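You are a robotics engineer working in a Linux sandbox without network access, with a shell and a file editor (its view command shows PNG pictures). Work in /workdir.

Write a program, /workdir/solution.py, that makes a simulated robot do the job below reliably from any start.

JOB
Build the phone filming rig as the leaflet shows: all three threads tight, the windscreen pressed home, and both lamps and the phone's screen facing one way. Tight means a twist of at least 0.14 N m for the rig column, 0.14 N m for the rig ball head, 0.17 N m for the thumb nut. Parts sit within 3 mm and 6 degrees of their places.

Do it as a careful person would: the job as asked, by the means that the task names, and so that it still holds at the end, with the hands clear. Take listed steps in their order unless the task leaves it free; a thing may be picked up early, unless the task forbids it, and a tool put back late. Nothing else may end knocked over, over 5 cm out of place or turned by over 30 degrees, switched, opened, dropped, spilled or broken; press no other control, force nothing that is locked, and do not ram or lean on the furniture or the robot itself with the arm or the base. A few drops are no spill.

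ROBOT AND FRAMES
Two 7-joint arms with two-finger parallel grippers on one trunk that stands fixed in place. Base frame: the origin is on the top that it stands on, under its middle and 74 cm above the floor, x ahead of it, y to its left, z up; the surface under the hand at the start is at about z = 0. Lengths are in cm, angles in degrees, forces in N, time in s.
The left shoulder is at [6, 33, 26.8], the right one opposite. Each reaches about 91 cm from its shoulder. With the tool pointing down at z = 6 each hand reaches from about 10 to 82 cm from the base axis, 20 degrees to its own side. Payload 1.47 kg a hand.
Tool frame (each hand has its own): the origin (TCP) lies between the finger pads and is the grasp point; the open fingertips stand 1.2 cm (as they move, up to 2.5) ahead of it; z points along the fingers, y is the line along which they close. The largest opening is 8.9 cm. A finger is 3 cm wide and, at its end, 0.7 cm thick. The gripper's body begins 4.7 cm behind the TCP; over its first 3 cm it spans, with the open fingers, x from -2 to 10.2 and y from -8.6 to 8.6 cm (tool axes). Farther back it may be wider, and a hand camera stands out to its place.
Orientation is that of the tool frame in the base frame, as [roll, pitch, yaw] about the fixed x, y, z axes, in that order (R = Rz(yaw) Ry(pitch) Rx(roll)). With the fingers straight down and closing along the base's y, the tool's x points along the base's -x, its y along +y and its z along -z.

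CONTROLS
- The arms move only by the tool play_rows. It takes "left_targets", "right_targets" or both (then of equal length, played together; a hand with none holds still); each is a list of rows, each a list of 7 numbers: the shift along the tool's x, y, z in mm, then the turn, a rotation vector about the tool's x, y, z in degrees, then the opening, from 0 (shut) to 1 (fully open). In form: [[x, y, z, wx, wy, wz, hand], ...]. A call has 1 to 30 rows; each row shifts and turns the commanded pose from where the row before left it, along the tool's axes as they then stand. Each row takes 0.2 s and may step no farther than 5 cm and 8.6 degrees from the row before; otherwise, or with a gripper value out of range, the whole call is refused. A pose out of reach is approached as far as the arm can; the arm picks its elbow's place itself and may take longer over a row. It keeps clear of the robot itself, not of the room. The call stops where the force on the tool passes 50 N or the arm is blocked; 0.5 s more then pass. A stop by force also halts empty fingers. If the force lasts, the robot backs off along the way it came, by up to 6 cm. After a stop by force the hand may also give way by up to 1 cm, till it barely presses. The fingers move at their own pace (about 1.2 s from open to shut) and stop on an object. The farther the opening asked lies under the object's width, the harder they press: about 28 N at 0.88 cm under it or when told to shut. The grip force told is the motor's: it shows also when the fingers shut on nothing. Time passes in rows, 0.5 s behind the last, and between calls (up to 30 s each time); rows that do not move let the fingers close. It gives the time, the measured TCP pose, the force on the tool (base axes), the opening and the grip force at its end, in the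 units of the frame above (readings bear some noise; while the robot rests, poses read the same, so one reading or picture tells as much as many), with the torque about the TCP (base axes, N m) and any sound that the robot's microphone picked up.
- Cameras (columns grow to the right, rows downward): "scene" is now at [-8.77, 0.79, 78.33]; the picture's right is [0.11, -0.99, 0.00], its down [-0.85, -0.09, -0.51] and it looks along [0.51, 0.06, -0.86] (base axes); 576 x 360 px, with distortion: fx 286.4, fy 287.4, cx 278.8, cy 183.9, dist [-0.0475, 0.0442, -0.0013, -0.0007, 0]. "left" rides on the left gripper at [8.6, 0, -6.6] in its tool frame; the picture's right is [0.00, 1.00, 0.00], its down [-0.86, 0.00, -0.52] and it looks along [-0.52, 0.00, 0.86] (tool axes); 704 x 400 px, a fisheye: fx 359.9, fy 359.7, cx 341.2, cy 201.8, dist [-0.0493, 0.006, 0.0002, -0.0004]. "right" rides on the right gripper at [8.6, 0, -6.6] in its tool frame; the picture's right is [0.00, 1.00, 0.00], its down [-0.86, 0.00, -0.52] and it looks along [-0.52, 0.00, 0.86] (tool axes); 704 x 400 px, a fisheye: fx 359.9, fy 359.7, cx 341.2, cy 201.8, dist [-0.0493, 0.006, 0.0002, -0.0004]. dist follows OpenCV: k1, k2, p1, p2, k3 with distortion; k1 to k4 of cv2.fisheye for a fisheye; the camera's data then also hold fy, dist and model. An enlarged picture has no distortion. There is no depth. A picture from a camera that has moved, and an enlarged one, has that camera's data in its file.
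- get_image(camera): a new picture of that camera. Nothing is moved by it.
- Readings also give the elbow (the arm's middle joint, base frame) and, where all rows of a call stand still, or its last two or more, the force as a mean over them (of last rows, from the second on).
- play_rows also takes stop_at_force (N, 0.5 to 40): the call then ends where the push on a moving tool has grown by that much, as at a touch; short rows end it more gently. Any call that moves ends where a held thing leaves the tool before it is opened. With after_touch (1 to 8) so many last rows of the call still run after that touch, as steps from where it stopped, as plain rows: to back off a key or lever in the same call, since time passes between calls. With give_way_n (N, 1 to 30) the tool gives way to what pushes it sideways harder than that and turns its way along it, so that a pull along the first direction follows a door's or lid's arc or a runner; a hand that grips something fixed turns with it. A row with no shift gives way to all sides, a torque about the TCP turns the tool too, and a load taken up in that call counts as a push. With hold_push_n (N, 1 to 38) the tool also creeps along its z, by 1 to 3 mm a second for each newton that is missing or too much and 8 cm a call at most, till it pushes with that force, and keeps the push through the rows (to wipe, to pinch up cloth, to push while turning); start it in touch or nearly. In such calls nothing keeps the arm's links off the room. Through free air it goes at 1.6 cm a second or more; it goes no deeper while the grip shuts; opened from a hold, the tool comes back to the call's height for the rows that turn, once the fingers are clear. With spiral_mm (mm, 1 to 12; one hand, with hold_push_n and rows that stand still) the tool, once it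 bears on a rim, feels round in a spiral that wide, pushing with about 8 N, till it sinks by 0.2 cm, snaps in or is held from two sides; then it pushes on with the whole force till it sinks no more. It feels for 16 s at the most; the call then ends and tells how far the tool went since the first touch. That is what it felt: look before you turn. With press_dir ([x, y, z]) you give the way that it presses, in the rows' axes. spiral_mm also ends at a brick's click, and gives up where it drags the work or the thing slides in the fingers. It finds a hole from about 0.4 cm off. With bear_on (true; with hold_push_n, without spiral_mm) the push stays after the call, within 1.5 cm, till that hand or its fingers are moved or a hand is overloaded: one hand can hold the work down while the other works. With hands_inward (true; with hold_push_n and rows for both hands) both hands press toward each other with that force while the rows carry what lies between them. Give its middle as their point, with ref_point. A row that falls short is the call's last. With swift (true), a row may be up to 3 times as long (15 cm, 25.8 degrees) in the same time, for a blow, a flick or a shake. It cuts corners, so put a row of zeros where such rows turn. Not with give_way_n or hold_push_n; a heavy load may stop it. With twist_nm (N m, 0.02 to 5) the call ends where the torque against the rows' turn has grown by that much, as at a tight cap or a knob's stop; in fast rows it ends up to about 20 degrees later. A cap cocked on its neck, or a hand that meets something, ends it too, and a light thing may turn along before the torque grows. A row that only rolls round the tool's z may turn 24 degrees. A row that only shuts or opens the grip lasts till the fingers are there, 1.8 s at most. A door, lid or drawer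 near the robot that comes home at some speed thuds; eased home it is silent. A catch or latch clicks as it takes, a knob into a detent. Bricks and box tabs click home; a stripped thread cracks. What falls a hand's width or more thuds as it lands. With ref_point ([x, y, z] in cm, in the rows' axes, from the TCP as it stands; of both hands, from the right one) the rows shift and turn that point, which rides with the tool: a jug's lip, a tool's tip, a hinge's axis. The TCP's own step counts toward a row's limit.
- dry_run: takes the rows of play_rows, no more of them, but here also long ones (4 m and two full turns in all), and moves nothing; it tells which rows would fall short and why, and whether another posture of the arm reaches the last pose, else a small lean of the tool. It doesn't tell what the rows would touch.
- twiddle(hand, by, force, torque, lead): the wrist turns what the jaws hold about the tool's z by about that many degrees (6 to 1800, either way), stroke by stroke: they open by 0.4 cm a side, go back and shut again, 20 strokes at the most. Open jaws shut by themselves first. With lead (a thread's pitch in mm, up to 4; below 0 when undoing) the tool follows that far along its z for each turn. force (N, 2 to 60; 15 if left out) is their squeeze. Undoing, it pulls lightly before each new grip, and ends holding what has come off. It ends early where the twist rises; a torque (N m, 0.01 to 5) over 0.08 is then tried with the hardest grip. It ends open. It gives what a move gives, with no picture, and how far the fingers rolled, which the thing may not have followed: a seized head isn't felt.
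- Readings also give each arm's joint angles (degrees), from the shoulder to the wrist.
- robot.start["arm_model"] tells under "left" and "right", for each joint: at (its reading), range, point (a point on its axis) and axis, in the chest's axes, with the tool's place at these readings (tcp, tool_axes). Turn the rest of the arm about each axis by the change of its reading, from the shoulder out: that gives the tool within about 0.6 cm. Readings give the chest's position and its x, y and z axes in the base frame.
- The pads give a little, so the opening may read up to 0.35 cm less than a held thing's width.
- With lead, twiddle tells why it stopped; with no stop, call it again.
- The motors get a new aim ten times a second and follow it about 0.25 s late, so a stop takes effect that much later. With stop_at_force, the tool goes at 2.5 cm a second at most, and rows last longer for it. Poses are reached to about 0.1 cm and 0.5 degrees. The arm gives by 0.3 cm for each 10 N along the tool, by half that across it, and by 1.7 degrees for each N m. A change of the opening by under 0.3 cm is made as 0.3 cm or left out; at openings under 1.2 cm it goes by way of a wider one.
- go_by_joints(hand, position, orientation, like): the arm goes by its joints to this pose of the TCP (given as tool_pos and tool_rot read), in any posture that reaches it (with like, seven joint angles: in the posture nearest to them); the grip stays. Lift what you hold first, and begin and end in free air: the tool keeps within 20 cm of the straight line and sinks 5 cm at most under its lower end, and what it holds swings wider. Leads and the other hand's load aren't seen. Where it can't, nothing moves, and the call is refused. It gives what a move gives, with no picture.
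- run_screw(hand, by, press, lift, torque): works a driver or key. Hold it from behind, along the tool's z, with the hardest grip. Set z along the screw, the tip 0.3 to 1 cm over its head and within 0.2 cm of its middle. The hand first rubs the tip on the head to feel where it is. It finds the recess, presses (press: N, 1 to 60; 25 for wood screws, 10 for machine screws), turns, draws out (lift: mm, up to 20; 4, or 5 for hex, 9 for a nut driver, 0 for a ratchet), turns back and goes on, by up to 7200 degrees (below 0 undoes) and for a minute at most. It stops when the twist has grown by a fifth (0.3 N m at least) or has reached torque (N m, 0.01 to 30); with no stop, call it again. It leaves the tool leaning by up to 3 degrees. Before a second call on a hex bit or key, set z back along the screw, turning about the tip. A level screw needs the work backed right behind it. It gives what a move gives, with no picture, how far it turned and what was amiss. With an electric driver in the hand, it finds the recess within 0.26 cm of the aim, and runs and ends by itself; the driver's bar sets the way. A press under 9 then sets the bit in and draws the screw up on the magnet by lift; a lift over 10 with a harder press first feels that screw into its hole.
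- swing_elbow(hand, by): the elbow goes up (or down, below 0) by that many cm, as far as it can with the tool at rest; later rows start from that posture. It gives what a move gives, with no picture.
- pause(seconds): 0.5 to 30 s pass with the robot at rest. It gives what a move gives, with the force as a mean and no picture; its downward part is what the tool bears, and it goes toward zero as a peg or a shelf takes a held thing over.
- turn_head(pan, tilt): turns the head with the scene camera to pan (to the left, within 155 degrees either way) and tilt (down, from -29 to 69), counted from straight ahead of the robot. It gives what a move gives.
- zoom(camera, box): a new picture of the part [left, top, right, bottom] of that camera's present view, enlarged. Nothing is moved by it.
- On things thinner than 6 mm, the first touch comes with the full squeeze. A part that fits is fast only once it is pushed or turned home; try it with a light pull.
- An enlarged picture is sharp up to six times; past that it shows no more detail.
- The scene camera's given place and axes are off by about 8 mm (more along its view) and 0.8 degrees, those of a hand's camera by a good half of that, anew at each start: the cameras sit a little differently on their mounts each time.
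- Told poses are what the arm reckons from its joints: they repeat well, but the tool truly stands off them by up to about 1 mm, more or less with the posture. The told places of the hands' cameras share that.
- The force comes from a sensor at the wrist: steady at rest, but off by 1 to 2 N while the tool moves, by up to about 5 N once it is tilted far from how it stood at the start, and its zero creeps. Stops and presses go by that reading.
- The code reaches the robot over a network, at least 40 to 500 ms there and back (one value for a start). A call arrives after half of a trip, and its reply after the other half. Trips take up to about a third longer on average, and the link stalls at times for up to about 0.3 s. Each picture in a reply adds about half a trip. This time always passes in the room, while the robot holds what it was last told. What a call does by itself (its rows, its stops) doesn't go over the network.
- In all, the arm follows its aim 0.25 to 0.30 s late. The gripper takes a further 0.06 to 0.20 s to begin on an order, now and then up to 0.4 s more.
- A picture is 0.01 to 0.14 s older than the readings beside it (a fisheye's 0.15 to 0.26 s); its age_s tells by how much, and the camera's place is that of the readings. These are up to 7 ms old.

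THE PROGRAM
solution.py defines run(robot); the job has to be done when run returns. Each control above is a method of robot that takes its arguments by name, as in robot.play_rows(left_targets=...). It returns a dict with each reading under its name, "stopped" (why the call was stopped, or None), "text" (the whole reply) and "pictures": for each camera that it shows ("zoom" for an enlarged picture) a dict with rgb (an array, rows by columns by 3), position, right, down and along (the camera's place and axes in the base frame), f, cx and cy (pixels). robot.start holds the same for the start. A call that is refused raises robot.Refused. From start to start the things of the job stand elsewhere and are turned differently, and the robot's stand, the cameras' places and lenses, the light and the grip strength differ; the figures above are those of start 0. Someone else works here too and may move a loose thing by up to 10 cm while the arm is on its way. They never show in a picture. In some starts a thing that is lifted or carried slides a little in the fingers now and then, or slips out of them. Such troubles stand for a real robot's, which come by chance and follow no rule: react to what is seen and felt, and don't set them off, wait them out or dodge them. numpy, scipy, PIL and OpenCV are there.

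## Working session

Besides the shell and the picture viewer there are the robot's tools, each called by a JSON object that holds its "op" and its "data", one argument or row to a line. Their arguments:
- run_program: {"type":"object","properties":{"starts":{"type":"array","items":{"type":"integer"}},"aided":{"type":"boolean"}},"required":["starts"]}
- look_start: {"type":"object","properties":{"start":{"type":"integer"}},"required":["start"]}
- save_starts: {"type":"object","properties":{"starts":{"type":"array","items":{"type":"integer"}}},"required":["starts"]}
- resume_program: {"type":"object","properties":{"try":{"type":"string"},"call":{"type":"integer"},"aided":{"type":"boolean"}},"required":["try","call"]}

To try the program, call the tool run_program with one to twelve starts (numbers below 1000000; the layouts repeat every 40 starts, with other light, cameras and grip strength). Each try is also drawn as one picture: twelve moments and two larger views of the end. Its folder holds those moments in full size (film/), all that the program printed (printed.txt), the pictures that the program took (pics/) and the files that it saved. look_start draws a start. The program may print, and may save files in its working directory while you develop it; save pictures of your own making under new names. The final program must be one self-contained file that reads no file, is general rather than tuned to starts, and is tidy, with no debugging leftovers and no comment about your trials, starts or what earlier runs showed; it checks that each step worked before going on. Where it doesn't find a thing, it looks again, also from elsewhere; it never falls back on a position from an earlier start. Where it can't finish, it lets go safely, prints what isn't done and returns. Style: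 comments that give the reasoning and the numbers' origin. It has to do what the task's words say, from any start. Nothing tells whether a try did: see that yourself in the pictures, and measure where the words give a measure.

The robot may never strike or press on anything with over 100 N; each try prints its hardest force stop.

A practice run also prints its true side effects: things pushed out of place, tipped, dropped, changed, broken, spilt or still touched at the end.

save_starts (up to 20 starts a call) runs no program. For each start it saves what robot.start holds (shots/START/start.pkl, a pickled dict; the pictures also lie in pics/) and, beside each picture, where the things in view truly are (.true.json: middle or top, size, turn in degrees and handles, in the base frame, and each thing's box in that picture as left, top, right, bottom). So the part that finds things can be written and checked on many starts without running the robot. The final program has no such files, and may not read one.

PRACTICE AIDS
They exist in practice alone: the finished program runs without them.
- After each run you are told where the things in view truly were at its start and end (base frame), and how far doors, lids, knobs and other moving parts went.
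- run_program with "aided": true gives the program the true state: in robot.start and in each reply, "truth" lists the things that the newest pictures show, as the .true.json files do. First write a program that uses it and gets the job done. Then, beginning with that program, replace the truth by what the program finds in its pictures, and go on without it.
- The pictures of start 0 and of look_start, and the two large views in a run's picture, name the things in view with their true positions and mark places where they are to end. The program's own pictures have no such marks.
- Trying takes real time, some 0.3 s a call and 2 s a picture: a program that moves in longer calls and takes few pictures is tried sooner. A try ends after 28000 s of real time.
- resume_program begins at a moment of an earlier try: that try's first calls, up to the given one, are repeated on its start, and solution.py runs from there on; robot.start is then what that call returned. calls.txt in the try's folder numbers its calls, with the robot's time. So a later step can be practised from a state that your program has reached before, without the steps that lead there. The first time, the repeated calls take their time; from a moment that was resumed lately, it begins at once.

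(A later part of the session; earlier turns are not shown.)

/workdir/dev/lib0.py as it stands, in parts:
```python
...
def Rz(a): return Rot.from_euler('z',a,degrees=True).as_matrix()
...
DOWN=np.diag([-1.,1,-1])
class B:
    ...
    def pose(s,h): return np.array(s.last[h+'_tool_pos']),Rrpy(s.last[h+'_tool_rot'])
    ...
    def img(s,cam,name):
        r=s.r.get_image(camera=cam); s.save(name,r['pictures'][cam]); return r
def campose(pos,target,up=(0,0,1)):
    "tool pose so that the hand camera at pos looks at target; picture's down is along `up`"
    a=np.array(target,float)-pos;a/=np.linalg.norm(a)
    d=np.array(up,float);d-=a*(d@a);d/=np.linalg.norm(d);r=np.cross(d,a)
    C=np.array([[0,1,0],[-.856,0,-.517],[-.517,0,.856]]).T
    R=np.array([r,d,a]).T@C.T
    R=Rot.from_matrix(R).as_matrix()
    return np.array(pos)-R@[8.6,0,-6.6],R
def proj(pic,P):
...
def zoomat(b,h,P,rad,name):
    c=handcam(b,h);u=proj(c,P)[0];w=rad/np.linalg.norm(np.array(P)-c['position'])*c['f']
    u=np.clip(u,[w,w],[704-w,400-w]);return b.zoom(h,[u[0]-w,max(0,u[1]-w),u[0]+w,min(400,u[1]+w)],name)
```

View /workdir/dev/v.png

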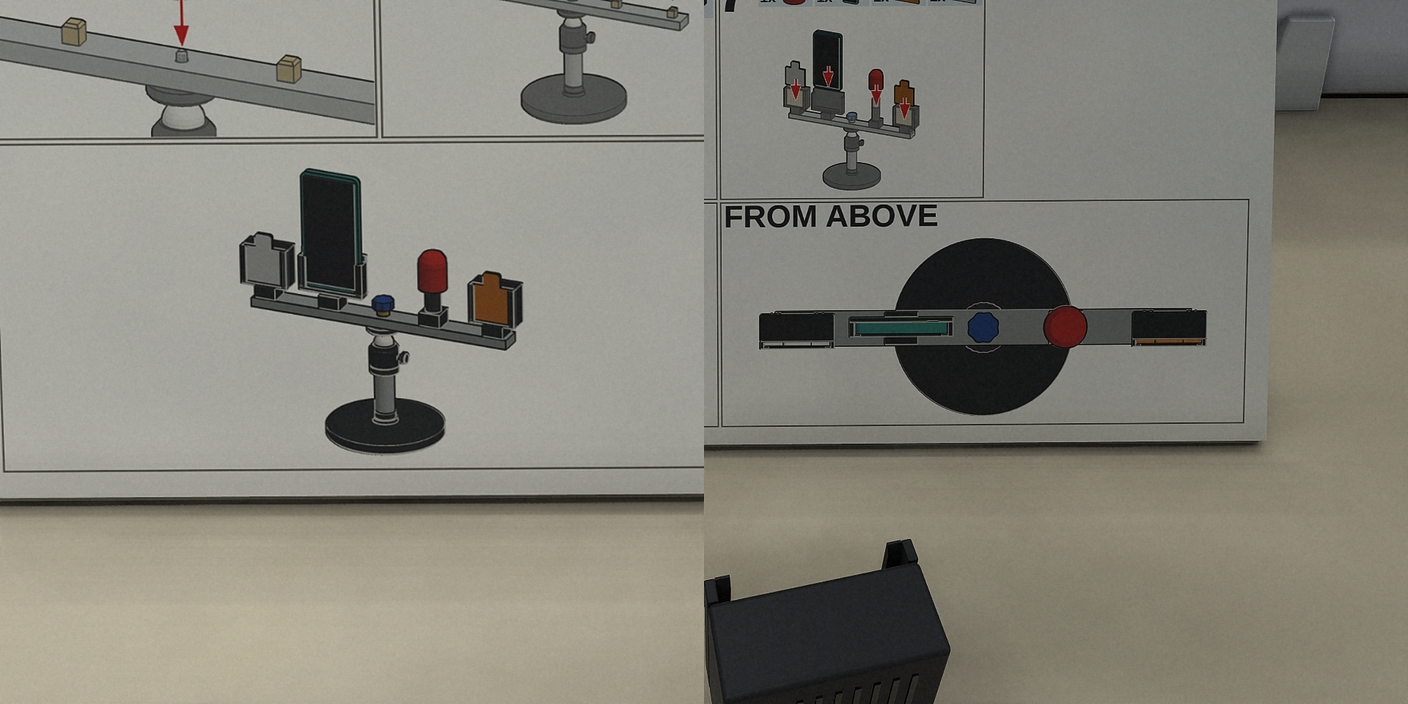

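{"op": "run_program", "data": {
  "starts": [0],
  "aided": true
}}

```text
start 0: the program ran to its end; ended at 222 s after 165 calls; force stops 0; side effects: none; picture: runs/007_start0/film.png
truly, at the start (base frame, cm): cross bar middle [36.6, 45.3, 1.2], turned 174.0 degrees; video lamp middle [40.8, -16.7, 3.4], turned -48.0 degrees; white lamp filter middle [37.0, -29.0, 4.8], turned -90.0 degrees; video lamp middle [50.4, -5.0, 3.4], turned 101.0 degrees; orange lamp filter middle [41.0, -29.0, 4.8], turned -90.0 degrees; phone cradle middle [31.1, -31.3, 3.5], turned 33.0 degrees; teal phone middle [45.5, -29.0, 8.0], turned -90.0 degrees; rig microphone middle [23.9, -14.5, 3.8], turned 164.0 degrees; rig column middle [50.0, 14.0, 1.2], turned -153.0 degrees; rig ball head middle [46.7, 35.0, 1.9], turned 157.0 degrees; thumb nut middle [34.0, 28.3, 1.1], turned -29.0 degrees; foam windscreen middle [26.0, 2.8, 1.7], turned 155.0 degrees; leaflet middle [68.6, -2.3, 13.3], turned -90.0 degrees; weighted rig base middle [37.5, 5.5, 1.4], turned -90.0 degrees
truly, at the end (base frame, cm): cross bar middle [36.6, 45.3, 1.2], turned 174.0 degrees; video lamp middle [40.8, -16.7, 3.4], turned -48.0 degrees; white lamp filter middle [37.0, -29.0, 4.8], turned -90.0 degrees; video lamp middle [50.4, -5.0, 3.4], turned 101.0 degrees; orange lamp filter middle [41.0, -29.0, 4.8], turned -90.0 degrees; phone cradle middle [31.1, -31.3, 3.5], turned 33.0 degrees; teal phone middle [45.5, -29.0, 8.0], turned -90.0 degrees; rig microphone middle [23.9, -14.5, 3.8], turned 164.0 degrees; rig column middle [50.0, 14.0, 1.2], turned -153.0 degrees; rig ball head middle [46.7, 35.0, 1.9], turned 157.0 degrees; thumb nut middle [34.0, 28.3, 1.1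], turned -29.0 degrees; foam windscreen middle [26.0, 2.8, 1.7], turned 155.0 degrees
.45, 13.37] [149.9, -71.1, -91.2, 100.7, -43.0, 95.9, -109.9]
weighted_rig_base1 [35.2  8.3 13.4] [35.1, 8.15, 13.35] [130.1, -78.2, -73.8, 139.7, -72.4, 88.2, -138.3]
weighted_rig_base2 [35.2  2.7 13.4] [35.13, 2.77, 13.38] [141.4, -45.6, -84.1, 130.8, -54.0, 69.5, -42.9]
cross_bar0 [40.3 45.3 13.2] [40.34, 45.37, 13.12] [99.1, -89.2, -75.1, 112.0, -64.2, 128.3, -139.3]
cross_bar1 [34.3 48.1 13.2] [34.87, 47.6, 23.91] [101.0, -116.0, -33.0, 130.3, -69.9, 148.7, -175.3]
cross_bar2 [34.3 42.5 13.2] [34.23, 42.47, 13.24] [66.2, -96.5, -65.5, 153.5, -74.2, 106.7, -90.3]
video_lamp_0 [ 44.4 -16.7  21.4] [44.44, -16.79, 21.31] [53.2, 18.6, -41.0, 100.0, 17.6, 96.4, -172.4]
video_lamp_1 [ 37.3 -10.6  20.3] [37.33, -10.61, 20.36] [62.6, -15.5, -23.8, 135.7, -11.1, 59.7, -74.7]
video_lamp_2 [ 37.3 -22.8  20.3] [37.36, -22.8, 20.32] [98.3, -74.9, -59.3, 142.7, -56.5, 91.5, -173.2]
video_lamp2_0 [54.  -5.  21.4] [54.06, -5.23, 21.78] [175.3, -71.1, -90.3, 48.9, -50.5, 121.1, -125.0]
video_lamp2_1 [46.9  1.1 20.3] [46.84, 1.18, 20.39] [158.8, -53.9, -89.9, 99.1, -56.7, 87.8, -43.5]
video_lamp2_2 [ 46.9 -11.1  20.3] [46.87, -11.15, 20.4] [133.2, -76.9, -69.8, 117.8, -69.7, 97.4, -164.9]
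rig_microphone_0 [ 27.5 -14.5  21.8] [27.55, -14.49, 21.77] [121.2, -69.4, -68.6, 130.4, -30.8, 98.8, -101.2]
rig_microphone_1 [20.4 -8.4 20.7] [20.4, -8.35, 20.77] [106.8, -44.1, -38.0, 148.9, -28.9, 74.2, -32.6]
rig_microphone_2 [ 20.4 -20.6  20.7] [20.32, -20.59, 20.71] [116.4, -102.3, -39.2, 160.7, -46.6, 114.0, -138.3]
foam_windscreen_0 [29.6  2.8 19.7] [29.56, 2.77, 19.7] [156.6, -64.5, -84.3, 109.0, -33.9, 89.2, -94.8]
foam_windscreen_1 [22.5  8.9 18.6] [22.48, 8.93, 18.61] [166.9, -25.2, -89.3, 120.7, -30.5, 66.6, -27.8]
foam_windscreen_2 [22.5 -3.3 18.6] [22.46, -3.37, 18.55] [142.1, -72.3, -62.1, 143.6, -59.9, 88.9, -129.6]
phone_cradle_0 [ 34.7 -31.3  21.5] [34.81, -31.37, 21.48] [104.0, -77.8, -67.7, 122.3, -41.0, 118.5, -119.4]
phone_cradle_1 [ 27.6 -25.2  20.4] [27.52, -25.21, 20.41] [78.4, -70.8, -40.2, 157.7, -41.1, 90.4, -55.9]
phone_cradle_2 [ 27.6 -37.4  20.4] [27.57, -37.26, 21.68] [90.3, -115.7, -37.8, 151.1, -53.4, 132.8, -175.3]
orange_lamp_filter_0 [ 44.6 -29.   22.8] [44.64, -28.95, 22.71] [122.0, -72.7, -74.8, 99.2, -45.3, 121.0, -125.7]
orange_lamp_filter_1 [ 37.5 -22.9  21.7] [37.52, -22.92, 21.75] [96.8, -62.1, -56.9, 139.9, -50.7, 89.5, -55.7]
orange_lamp_filter_2 [ 37.5 -35.1  21.7] [37.5, -35.0, 21.71] [107.6, -113.8, -43.1, 138.4, -70.0, 134.5, -175.6]
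```

```bash
cd /workdir; cat > dev/mont.py <<'E'
import cv2,numpy as np,sys
def mont(files,cols,size=520,out='/workdir/dev/v.png',gamma=1.0,rot=False):
    ims=[]
    for f in files:
        a=cv2.imread(f) if isinstance(f,str) else f
        if rot: a=a[::-1,::-1]
        a=(255*(a/255.)**gamma).astype(np.uint8)
        s=size/a.shape[1]; a=cv2.resize(a,None,fx=s,fy=s,interpolation=cv2.INTER_AREA)
        a=a[:,:size]
        if a.shape[1]<size: a=np.pad(a,((0,0),(0,size-a.shape[1]),(0,0)))
        ims.append(a)
    H=max(a.shape[0] for a in ims); ims=[np.pad(a,((0,H-a.shape[0]),(0,0),(0,0))) for a in ims]
    while len(ims)%cols: ims.append(ims[0]*0)
    cv2.imwrite(out,np.vstack([np.hstack(ims[i:i+cols]) for i in range(0,len(ims),cols)]))
if __name__=='__main__':
    mont(sys.argv[4:],int(sys.argv[1]),int(sys.argv[2]),gamma=float(sys.argv[3]))
E
d=runs/007_start0; python3 dev/mont.py 3 500 0.7 $d/rig_ball_head?.png $d/thumb_nut?.png $d/rig_column?.png; cp dev/v.png dev/v1.png;  python3 dev/mont.py 3 500 0.6 $d/video_lamp_?.png $d/video_lamp2_?.png $d/phone_cradle_?.png; cp dev/v.png dev/v2.png; python3 dev/mont.py 4 450 0.7 $d/weighted_rig_base[01].png $d/cross_bar[02].png $d/rig_microphone_[01].png $d/foam_windscreen_[02].png $d/orange_lamp_filter_?.png $d/foam_windscreen_1.png
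```

```text
(no output)
```

View /workdir/dev/v1.png

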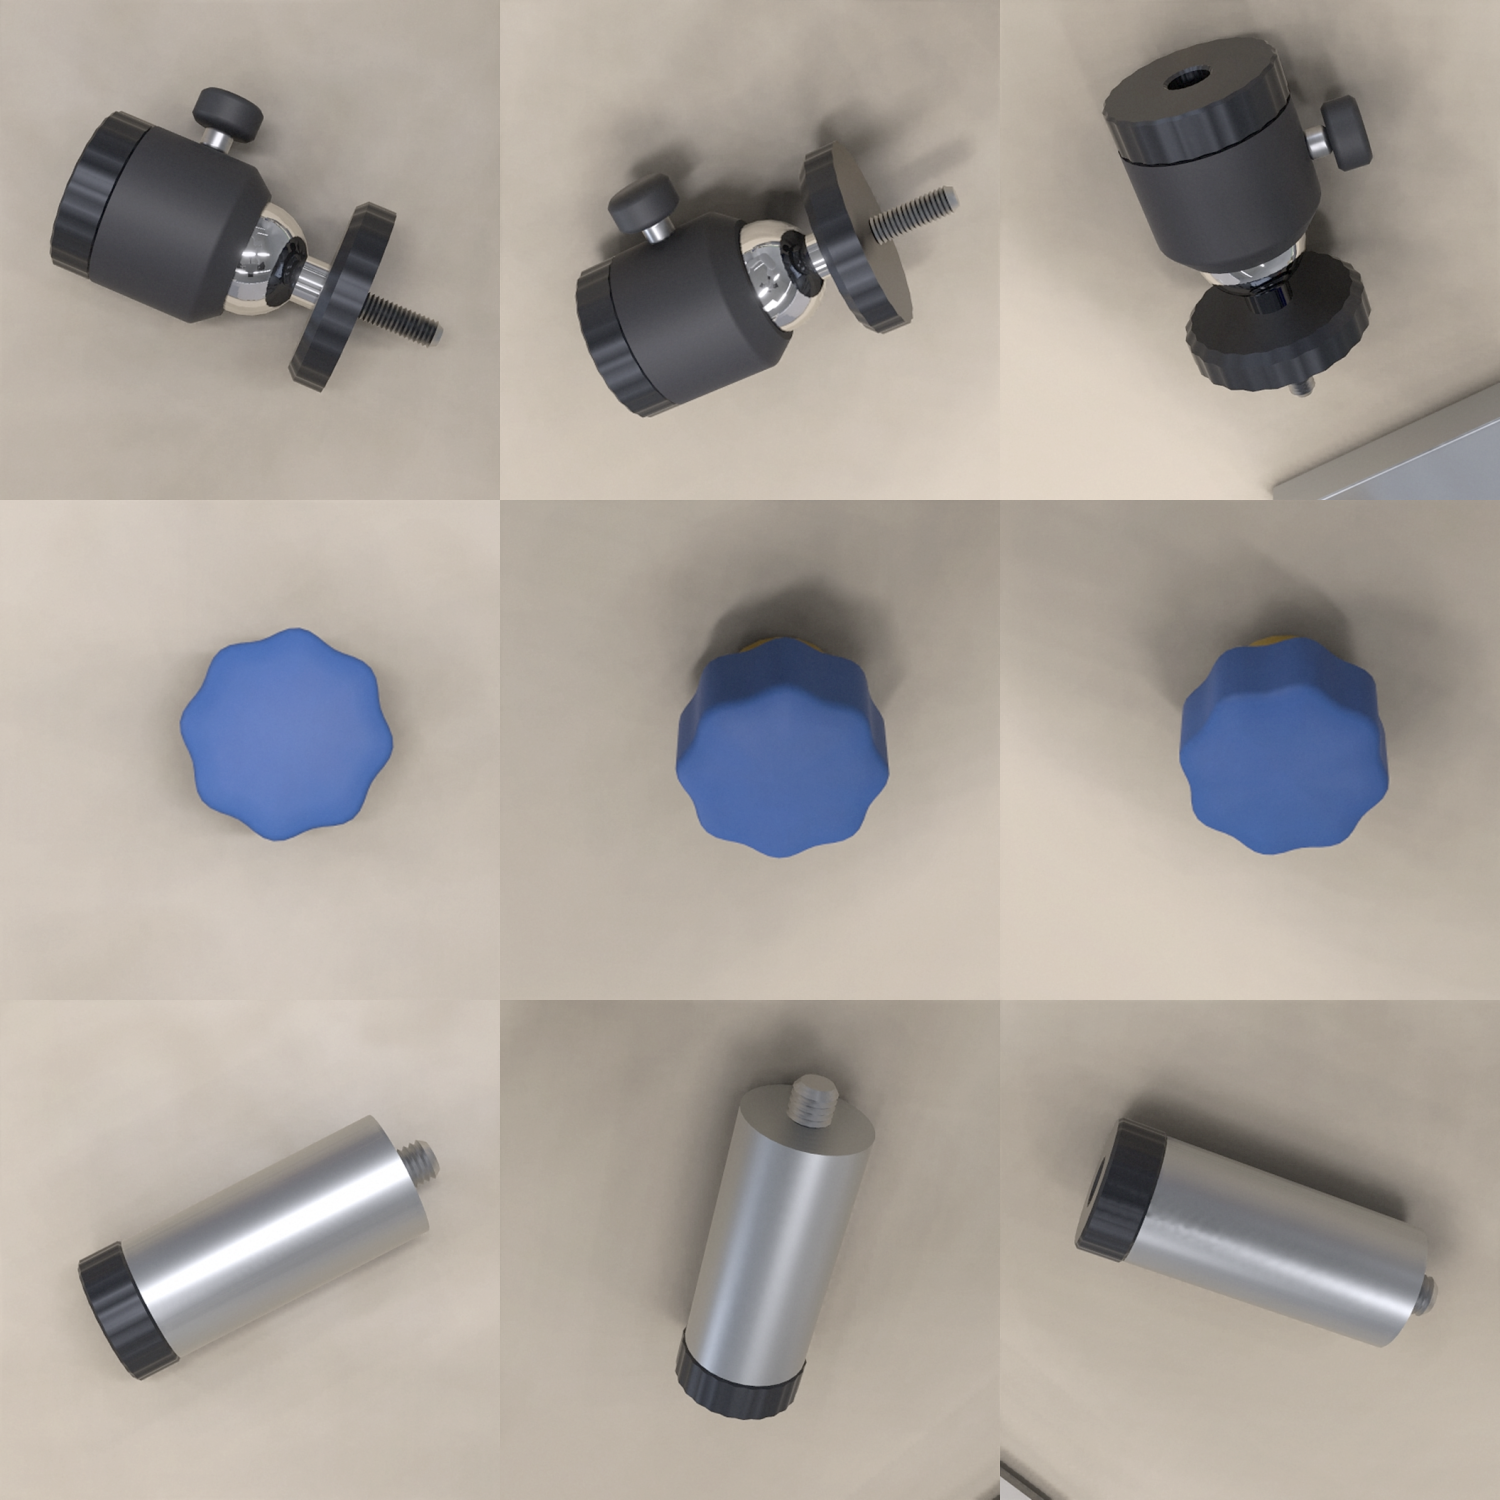

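View /workdir/dev/v2.png

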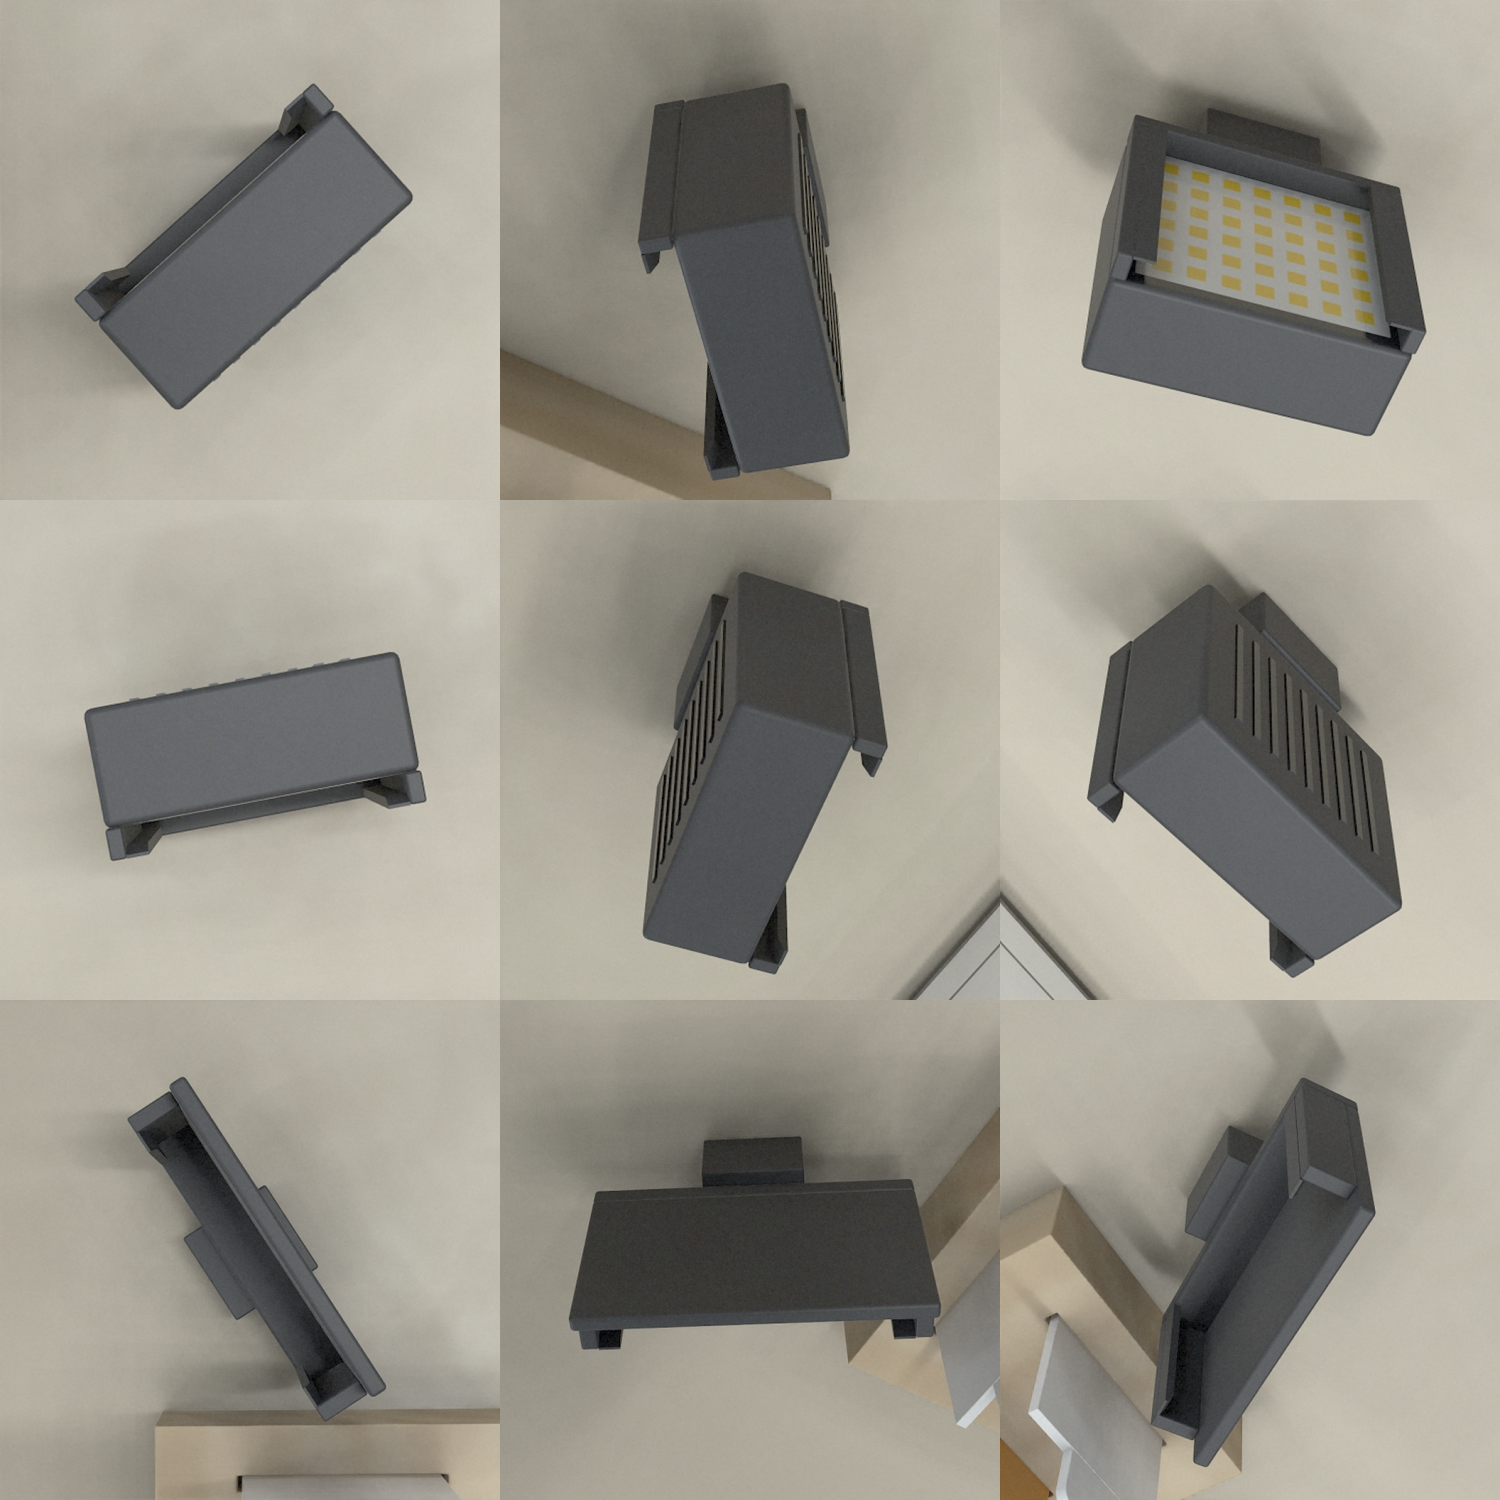

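View /workdir/dev/v.png

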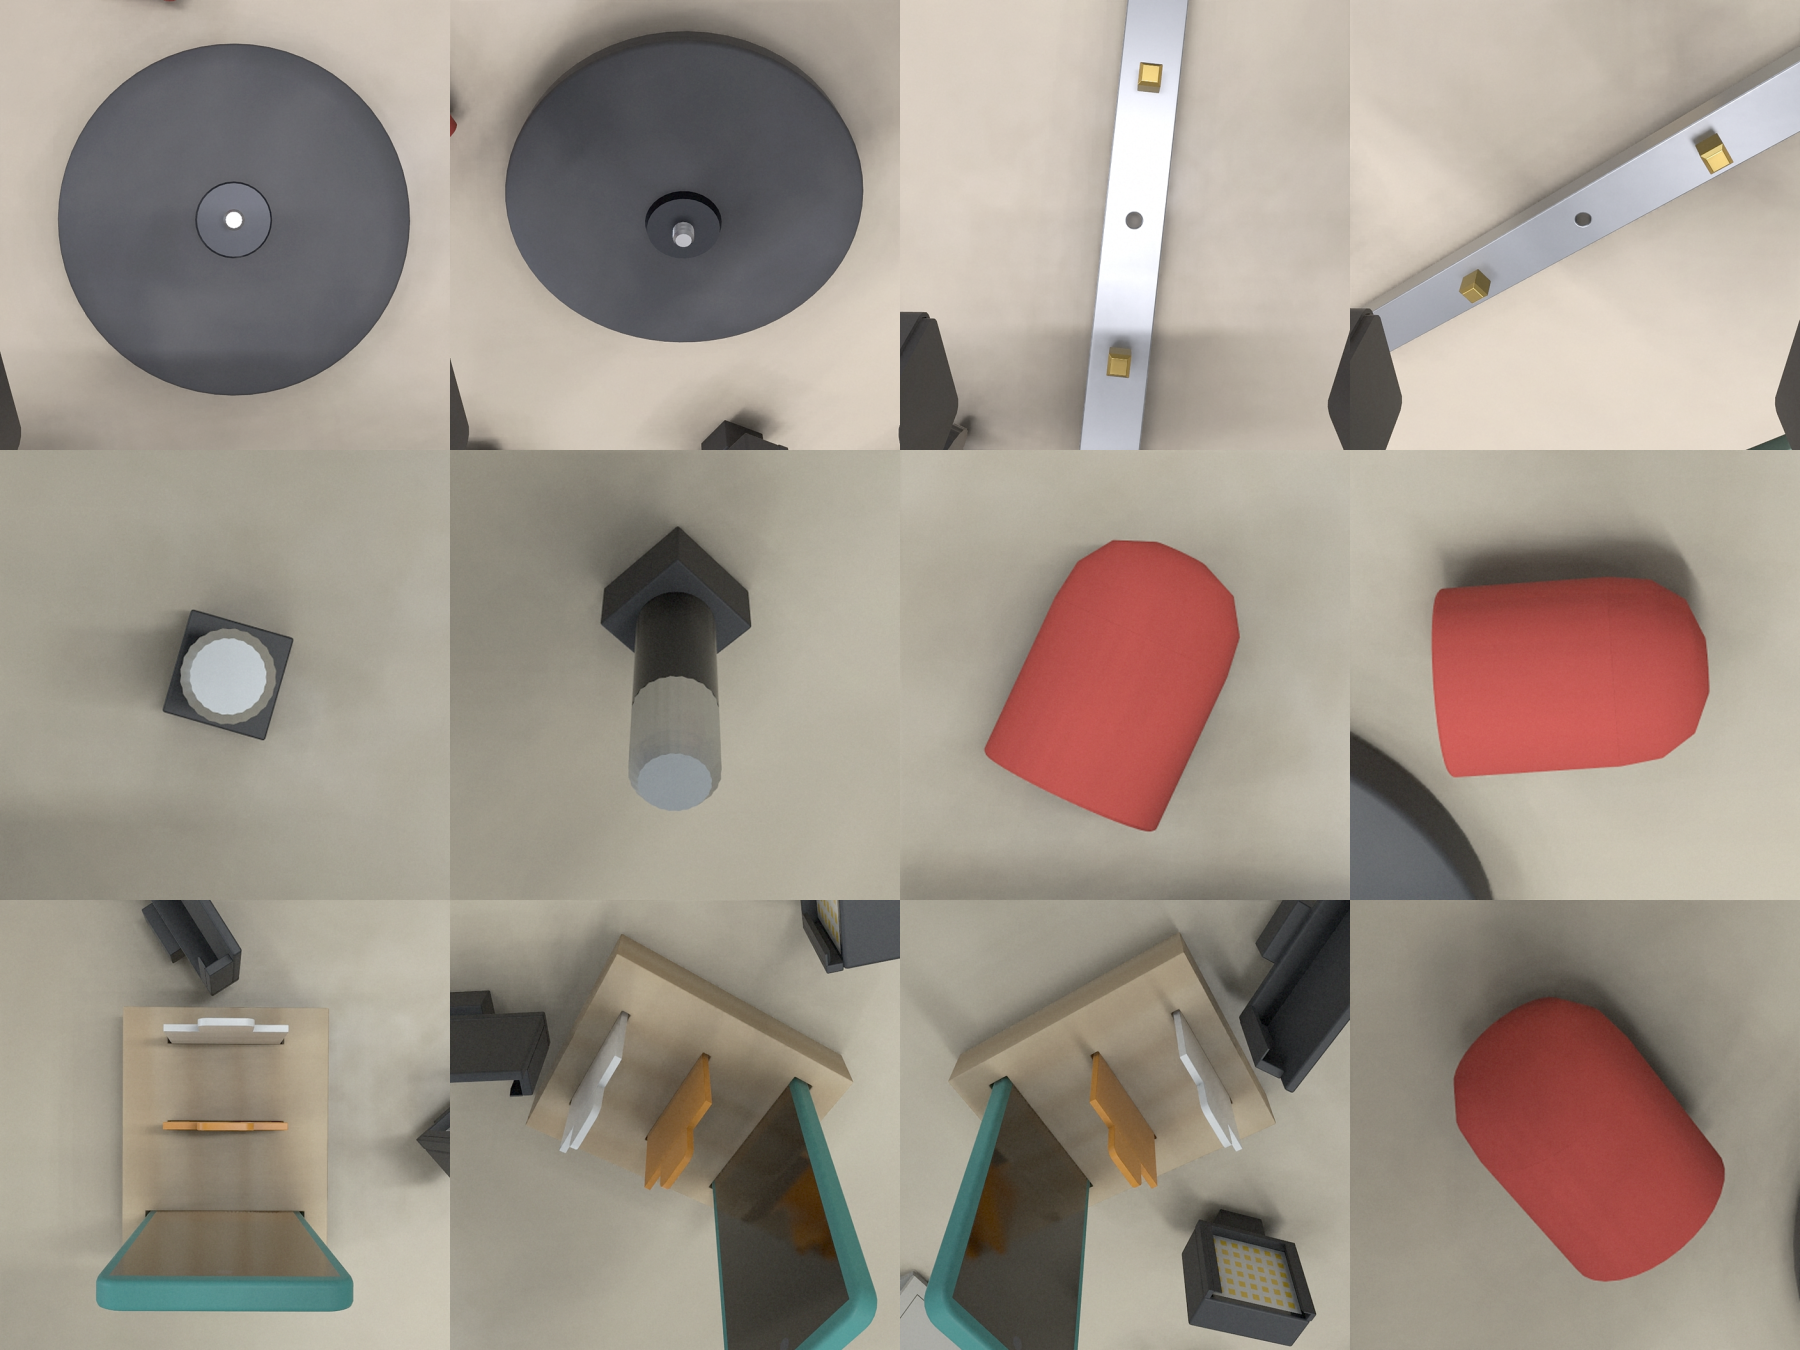

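```bash
cd /workdir; ls -l --time-style=full-iso runs/007_start0/solution.py runs/007_start0/film.png runs/007_start0/rig_ball_head0.png runs/007_start0/orange_lamp_filter_2.png solution.py; head -12 runs/007_start0/calls.txt; cat > dev/leafchk.py <<'E'
import sys; sys.path.insert(0,'dev')
from lib0 import *
from mont import mont
allT=pickle.load(open('dev/allT.pkl','rb'))
ims=[]
for s in range(40):
    st=pickle.load(open(f'shots/{s}/start.pkl','rb'))
    t=[t for t in allT[s] if t['name']=='leaflet'][0]
    R=Rz(t['yaw']+90); c=np.array(t['centre'])
    u,v=np.meshgrid(np.linspace(0,-21,140),np.linspace(.34,0,70))
    P=np.stack([-9.5+17*v,u,26.5*v],-1).reshape(-1,3)@R.T+[c[0],c[1],0]
    best=None
    for cam in('left','right','scene'):
        pic=st['pictures'][cam]; uv=proj(pic,P).reshape(70,140,2).astype(np.float32)
        im=cv2.remap(pic['rgb'][...,::-1].copy(),uv[...,0],uv[...,1],cv2.INTER_CUBIC)
        f=im.astype(int); sc=((f[...,2]-f[...,1]>35).sum()>8)*1000+(im.mean(-1)>90).mean()*500+np.abs(np.diff(f,axis=1)).mean()*30
        if best is None or sc>best[0]: best=(sc,im)
    ims.append(best[1])
mont(ims,8,200)
E
python3 dev/leafchk.py
```

```text
-rw-r--r-- 1 agent agent 1456846 1970-01-01 00:00:00.000000000 +0000 runs/007_start0/film.png
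-rw-r--r-- 1 agent agent  663610 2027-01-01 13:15:55.817217136 +0000 runs/007_start0/orange_lamp_filter_2.png
-rw-r--r-- 1 agent agent  536051 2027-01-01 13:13:15.633211281 +0000 runs/007_start0/rig_ball_head0.png
-rw-r--r-- 1 agent agent    4652 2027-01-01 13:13:08.512619465 +0000 runs/007_start0/solution.py
-rw-r--r-- 1 agent agent    4652 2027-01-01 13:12:58.047226659 +0000 solution.py
1 3.4 s play_rows
2 5.7 s play_rows
3 7.8 s play_rows
4 9.0 s pause
5 9.2 s zoom
6 10.6 s play_rows
7 12.9 s play_rows
8 13.8 s play_rows
9 15.0 s pause
10 15.2 s zoom
11 16.2 s play_rows
12 19.6 s play_rows
```

View /workdir/dev/v.png

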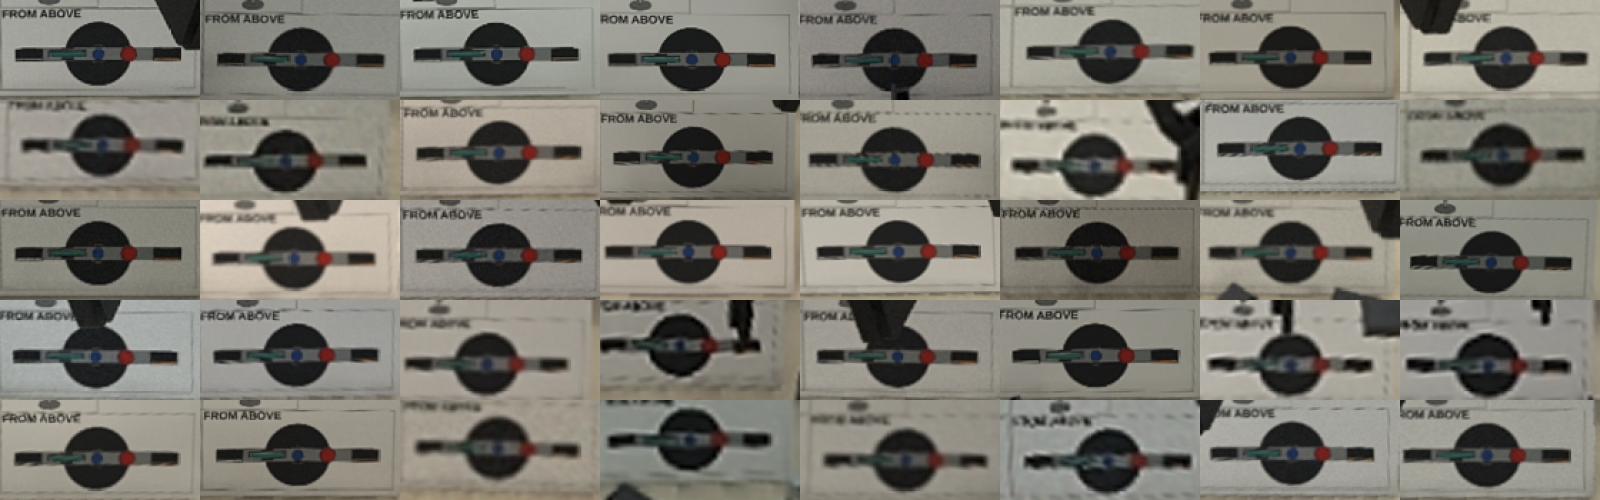

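```bash
cd /workdir
cat > dev/kin0.py <<'E'
def _skew(a): return np.array([[0,-a[2],a[1]],[a[2],0,-a[0]],[-a[1],a[0],0]])
class Arm:
    def __init__(s,start,h):
        m=start['arm_model'][h]; C=np.array(start['chest axes']).T; c=np.array(start['chest position'])
        s.at=np.radians(m['at']); s.lo,s.hi=np.radians(m['range']).T
        s.pt=np.array(m['point'])@C.T+c; s.ax=np.array(m['axis'])@C.T; s.ax/=np.linalg.norm(s.ax,axis=1)[:,None]
        s.tcp=C@m['tcp']+c; s.R=Rot.from_matrix(C@np.array(m['tool_axes']).T).as_matrix()
        s.K=np.array([_skew(a) for a in s.ax]); s.K2=s.K@s.K
    def fk(s,q):
        n=len(q); R=np.tile(np.eye(3),(n,1,1)); t=np.zeros((n,3)); P=np.empty((n,7,3)); A=np.empty((n,7,3))
        for j in range(7):
            P[:,j]=R@s.pt[j]+t; A[:,j]=R@s.ax[j]
            d=(q[:,j]-s.at[j])[:,None,None]
            R=R@(np.eye(3)+np.sin(d)*s.K[j]+(1-np.cos(d))*s.K2[j]); t=P[:,j]-R@s.pt[j]
        return R@s.tcp+t,R@s.R,P,A
    def ik(s,p,R,q,it=60,pull=.3):
        q=q.copy(); W=np.array([0,0,1,0,.15,0,.0])
        for i in range(it):
            pc,Rc,P,A=s.fk(q)
            e=np.concatenate([(p-pc)/30,Rot.from_matrix(R@Rc.transpose(0,2,1)).as_rotvec()],1)
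            J=np.concatenate([np.cross(A,pc[:,None]-P)/30,A],2).transpose(0,2,1)
            Ji=J.transpose(0,2,1)@np.linalg.inv(J@J.transpose(0,2,1)+1e-3*np.eye(6))
            z=-pull*W*q*(i<it-8)
            d=(Ji@(e-(J@z[...,None])[...,0])[...,None])[...,0]+z
            d*=np.minimum(1,.5/np.abs(d).max(1,keepdims=True).clip(1e-9))
            q=np.clip(q+d,s.lo,s.hi)
        return q,np.linalg.norm(e,axis=1)
    def solve(s,p,R):
        q=np.radians([[0,0,0,90,0,70,a] for a in(-120,0,120)]+[[0,0,0,60,b,60,a] for a in(-120,0,120) for b in(-90,90)]).astype(float)
        d=np.array(p)-s.pt[0]; q[:,0]=np.arctan2(d[1],d[0])*s.ax[0,2]
        q,e=s.ik(np.array(p,float),R,q)
        c=e*1e3+np.abs(q[:,2])+.3*np.abs(q[:,4]); i=c.argmin()
        return np.degrees(q[i]),e[i]
def goj(b,h,p,R):
    a=Arm(b.r.start,h); q,e=a.solve(p,R); t0=b.last['t']
    try:
        b.last=b.r.go_by_joints(hand=h,position=[float(x) for x in p],orientation=[float(x) for x in Rot.from_matrix(R).as_euler('xyz',degrees=True)],like=[float(x) for x in q])
    except b.r.Refused as ex:
        print('REFUSED',h,p,q.round(0),ex); return
    p1,R1=b.pose(h)
    print('goj',h,np.round(p,1),'like',q.round(0),round(e,4),'got',b.last[h+'_joint angles'],'err',(p1-p).round(2),round(np.degrees(Rot.from_matrix(R1.T@R).magnitude()),2),'dt',round(b.last['t']-t0,1),b.last['stopped'],'fk',(a.fk(np.radians([b.last[h+'_joint angles']]))[0][0]-p1).round(2))
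    return b.last
E
cat dev/lib0.py dev/kin0.py > solution.py; cat >> solution.py <<'E'
def run(robot):
    b=B(robot)
    r=goj(b,'right',[35,-35,35],DOWN); print(r['text'][-300:])
    goj(b,'left',[35,35,35],DOWN)
    goj(b,'left',[35,35,35],Rz(120)@DOWN)
    goj(b,'left',[35,35,35],Rz(-120)@DOWN)
    goj(b,'left',[30,20,30],Rz(0)@DOWN)
    # side view of the left hand from the right camera
    p,R=campose(np.array([30.,-25,40.]),[30,20,38],up=(0,0,1)); goj(b,'right',p,R)
    for yaw,g,n in((0,1,'a'),(90,1,'b'),(90,.3,'c'),(90,0,'d'),(0,0,'e')):
        goj(b,'left',[30,20,30],Rz(yaw)@DOWN)
        b.g['left']=g; b.last=robot.play_rows(left_targets=[[0,0,0,0,0,0,g]]); print(b.last['t'],b.last['left_width'],b.last['left_grip_force'])
        zoomat(b,'right',[30,20,40],16,'g'+n); pickle.dump(b.pose('left'),open('gp'+n+'.pkl','wb'))
        b.img('left','f'+n)
    b.img('right','wide')
    goj(b,'right',[35,-35,35],DOWN)
    goj(b,'left',[35,35,35],DOWN)
    p,R=campose(np.array([20.,-40,35.]),[0,0,15],up=(0,0,1)); goj(b,'right',p,R)
    b.img('right','post')
    goj(b,'right',[35,-35,35],DOWN)
    p,R=campose(np.array([50.,0,45.]),[0,0,15],up=(0,0,1)); goj(b,'right',p,R)
    b.img('right','post2')
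E
```

```text
(no output)
```

{"op": "run_program", "data": {
  "starts": [0],
  "aided": true
}}

```text
start 0: the program ran to its end; ended at 69 s after 34 calls; force stops 0; side effects: none; picture: runs/008_start0/film.png
truly, at the start (base frame, cm): cross bar middle [36.6, 45.3, 1.2], turned 174.0 degrees; video lamp middle [40.8, -16.7, 3.4], turned -48.0 degrees; white lamp filter middle [37.0, -29.0, 4.8], turned -90.0 degrees; video lamp middle [50.4, -5.0, 3.4], turned 101.0 degrees; orange lamp filter middle [41.0, -29.0, 4.8], turned -90.0 degrees; phone cradle middle [31.1, -31.3, 3.5], turned 33.0 degrees; teal phone middle [45.5, -29.0, 8.0], turned -90.0 degrees; rig microphone middle [23.9, -14.5, 3.8], turned 164.0 degrees; rig column middle [50.0, 14.0, 1.2], turned -153.0 degrees; rig ball head middle [46.7, 35.0, 1.9], turned 157.0 degrees; thumb nut middle [34.0, 28.3, 1.1], turned -29.0 degrees; foam windscreen middle [26.0, 2.8, 1.7], turned 155.0 degrees; leaflet middle [68.6, -2.3, 13.3], turned -90.0 degrees; weighted rig base middle [37.5, 5.5, 1.4], turned -90.0 degrees
truly, at the end (base frame, cm): cross bar middle [36.6, 45.3, 1.2], turned 174.0 degrees; video lamp middle [40.8, -16.7, 3.4], turned -48.0 degrees; white lamp filter middle [37.0, -29.0, 4.8], turned -90.0 degrees; video lamp middle [50.4, -5.0, 3.4], turned 101.0 degrees; orange lamp filter middle [41.0, -29.0, 4.8], turned -90.0 degrees; phone cradle middle [31.1, -31.3, 3.5], turned 33.0 degrees; teal phone middle [45.5, -29.0, 8.0], turned -90.0 degrees; rig microphone middle [23.9, -14.5, 3.8], turned 164.0 degrees; rig column middle [50.0, 14.0, 1.2], turned -153.0 degrees; rig ball head middle [46.7, 35.0, 1.9], turned 157.0 degrees; thumb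 nut middle [34.0, 28.3, 1.1], turned -29.0 degrees; foam windscreen middle [26.0, 2.8, 1.7], turned 155.0 degrees; weighted rig base middle [37.5, 5.5, 1.4], turned -90.0 degrees
  -0.02  0.04] 0.25 dt 5.6 None fk [ 0.03 -0.02  0.01]
goj left [35 35 35] like [ -4. -36.   0. 129.   0.  87.  56.] 0.0 got [-6.1, -36.2, 1.5, 128.9, 0.8, 87.5, 55.2] err [-0.02  0.02 -0.01] 0.17 dt 3.2 None fk [-0.01 -0.02 -0.03]
goj left [30 20 30] like [  28.  -41.   -0.  140.   -0.   81. -152.] 0.0 got [30.2, -41.2, -1.1, 140.2, -0.9, 81.0, -150.5] err [ 0.03 -0.04 -0.07] 0.14 dt 4.9 None fk [-0.05 -0.   -0.01]
goj right [ 30.  -14.7  43.5] like [  5. -48.  -6. 139.  52.  88.  89.] 0.0 got [5.0, -47.8, -6.1, 138.9, 51.7, 88.3, 89.4] err [0.01 0.02 0.01] 0.18 dt 2.6 None fk [-0.   -0.    0.04]
goj left [30 20 30] like [  28.  -41.   -0.  140.   -0.   81. -152.] 0.0 got [30.2, -41.2, -1.1, 140.2, -0.9, 81.0, -150.4] err [ 0.03 -0.04 -0.06] 0.17 dt 0.9 None fk [-0.05 -0.   -0.02]
32.4 8.88 0.1
goj left [30 20 30] like [ 28. -41.   0. 140.   0.  81. -62.] 0.0 got [28.5, -41.0, 0.2, 140.0, -0.1, 81.1, -61.5] err [ 0.02 -0.05 -0.06] 0.22 dt 3.2 None fk [-0.02 -0.04  0.03]
36.6 8.88 0.1
goj left [30 20 30] like [ 28. -41.   0. 140.   0.  81. -62.] 0.0 got [28.5, -41.0, 0.1, 140.0, -0.1, 81.1, -61.6] err [ 0.01 -0.04 -0.06] 0.28 dt 1.4 None fk [ 0.01 -0.02  0.03]
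40.0 2.72 0.0
goj left [30 20 30] like [ 28. -41.   0. 140.   0.  81. -62.] 0.0 got [28.5, -41.0, 0.1, 139.9, -0.1, 81.3, -61.6] err [-0.01 -0.04  0.02] 0.28 dt 1.4 None fk [-0.01  0.   -0.01]
42.9 0.0 21.5
goj left [30 20 30] like [  28.  -41.   -0.  140.   -0.   81. -152.] 0.0 got [30.6, -41.3, -1.5, 140.1, -1.0, 81.1, -150.4] err [-0.02 -0.03 -0.01] 0.14 dt 3.3 None fk [-0.01  0.    0.04]
47.0 0.0 22.0
goj right [ 35 -35  35] like [ -7. -36.   2. 129.   1.  87. 175.] 0.0 got [-8.1, -36.3, 2.8, 129.0, 1.7, 87.3, 174.3] err [ 0.01  0.   -0.04] 0.2 dt 3.6 None fk [-0.   -0.02 -0.01]
goj left [35 35 35] like [ -7. -36.   2. 129.   1.  87. 175.] 0.0 got [-8.2, -36.4, 2.8, 129.0, 1.9, 87.3, 174.1] err [-0.01 -0.02 -0.04] 0.3 dt 7.2 None fk [ 0.01 -0.01  0.04]
goj right [ 15.2 -30.3  34.5] like [-32. -57.  -3. 141.  18. 125.  37.] 0.0 got [-31.2, -56.8, -2.9, 141.2, 17.8, 124.7, 37.6] err [-0.03 -0.01  0.03] 0.21 dt 3.6 None fk [-0.01 -0.01  0.01]
goj right [ 35 -35  35] like [ -7. -36.   2. 129.   1.  87. 175.] 0.0 got [-7.9, -36.4, 2.8, 128.9, 1.5, 87.3, 174.3] err [0.04 0.02 0.03] 0.14 dt 3.8 None fk [-0.02 -0.02  0.05]
goj right [39.3  0.  43.2] like [ 34.  27.   1.  47.  19. 128.  44.] 0.0 got [32.2, 27.1, 4.4, 46.7, 18.1, 127.9, 45.0] err [-0.01 -0.01 -0.03] 0.19 dt 3.4 None fk [ 0.05 -0.1   0.05]
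```

```bash
cd /workdir; d=runs/008_start0; head -c 1300 $d/printed.txt; cat > dev/grid.py <<'E'
import sys; sys.path.insert(0,'dev')
from lib0 import *
from mont import mont
d='runs/008_start0/'
ims=[]
for n in 'abcd':
    pic=pickle.load(open(d+f'g{n}.pkl','rb')); p,R=pickle.load(open(d+f'gp{n}.pkl','rb'))
    # rectify on the tool's mid plane
    u,v=np.meshgrid(np.arange(-13,13,1/28),np.arange(-24,5,1/28))
    L=np.stack([u,0*u,v],-1) if n=='a' else np.stack([0*u,u,v],-1)
    uv=proj(pic,L.reshape(-1,3)@R.T+p).reshape(*u.shape,2).astype(np.float32)
    im=cv2.remap(pic['rgb'][...,::-1].copy(),uv[...,0],uv[...,1],cv2.INTER_CUBIC); im=(255*(im/255)**.7).astype(np.uint8)
    for k in range(-12,13,2):
        x=int((k+13)*28); im[::4,x]=(0,0,255); cv2.putText(im,str(k),(x+2,12),0,.4,(0,0,255))
    for k in range(-22,5,2):
        y=int((k+24)*28); im[y,::4]=(0,0,255); cv2.putText(im,str(k),(2,y-2),0,.4,(0,0,255))
    ims.append(im)
mont(ims[:3],3,660)
E
python3 dev/grid.py; cp dev/v.png dev/v1.png; python3 dev/mont.py 2 704 0.7 $d/post.png $d/post2.png $d/fb.png $d/fc.png
```

```text
goj right [ 35 -35  35] like [ -7. -36.   2. 129.   1.  87. 175.] 0.0 got [-8.1, -36.4, 2.7, 129.0, 1.7, 87.3, 174.1] err [ 0.02 -0.02 -0.03] 0.17 dt 7.1 None fk [-0.03 -0.05  0.04]
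wrist_torque: [-0.01, 0.04, -0.01]
right_width: 8.88
right_grip_force: 0.0
right_joint angles: [-8.1, -36.4, 2.7, 129.0, 1.7, 87.3, 174.1]
right_elbow: [-7.0, -30.9, 53.48]
chest position: [0.0, -0.01, 26.81]
chest axes: [[1.0, 0.0, 0.0], [0.0, 1.0, 0.0], [0.0, 0.0, 1.0]]
head pan, tilt: [6.3, 59.3]
goj left [35 35 35] like [ -7. -36.   2. 129.   1.  87. 175.] 0.0 got [-8.1, -36.4, 2.8, 129.0, 1.6, 87.3, 174.0] err [ 0.    0.03 -0.03] 0.1 dt 7.2 None fk [-0.01  0.01  0.03]
goj left [35 35 35] like [ -4. -36.   0. 129.   0.  87. -64.] 0.0 got [-2.8, -36.3, -0.7, 128.9, -0.5, 87.3, -63.6] err [ 0.   -0.02  0.04] 0.25 dt 5.6 None fk [ 0.03 -0.02  0.01]
goj left [35 35 35] like [ -4. -36.   0. 129.   0.  87.  56.] 0.0 got [-6.1, -36.2, 1.5, 128.9, 0.8, 87.5, 55.2] err [-0.02  0.02 -0.01] 0.17 dt 3.2 None fk [-0.01 -0.02 -0.03]
goj left [30 20 30] like [  28.  -41.   -0.  140.   -0.   81. -152.] 0.0 got [30.2, -41.2, -1.1, 140.2, -0.9, 81.0, -150.5] err [ 0.03 -0.04 -0.07] 0.14 dt 4.9 None fk [-0.05 -0.   -0.01]
goj right [ 30.  -14.7  43.5] like [  5. -48.  -6. 139.  52.  88.  89.] 0.0 got [5.0, -47.8, -6
```

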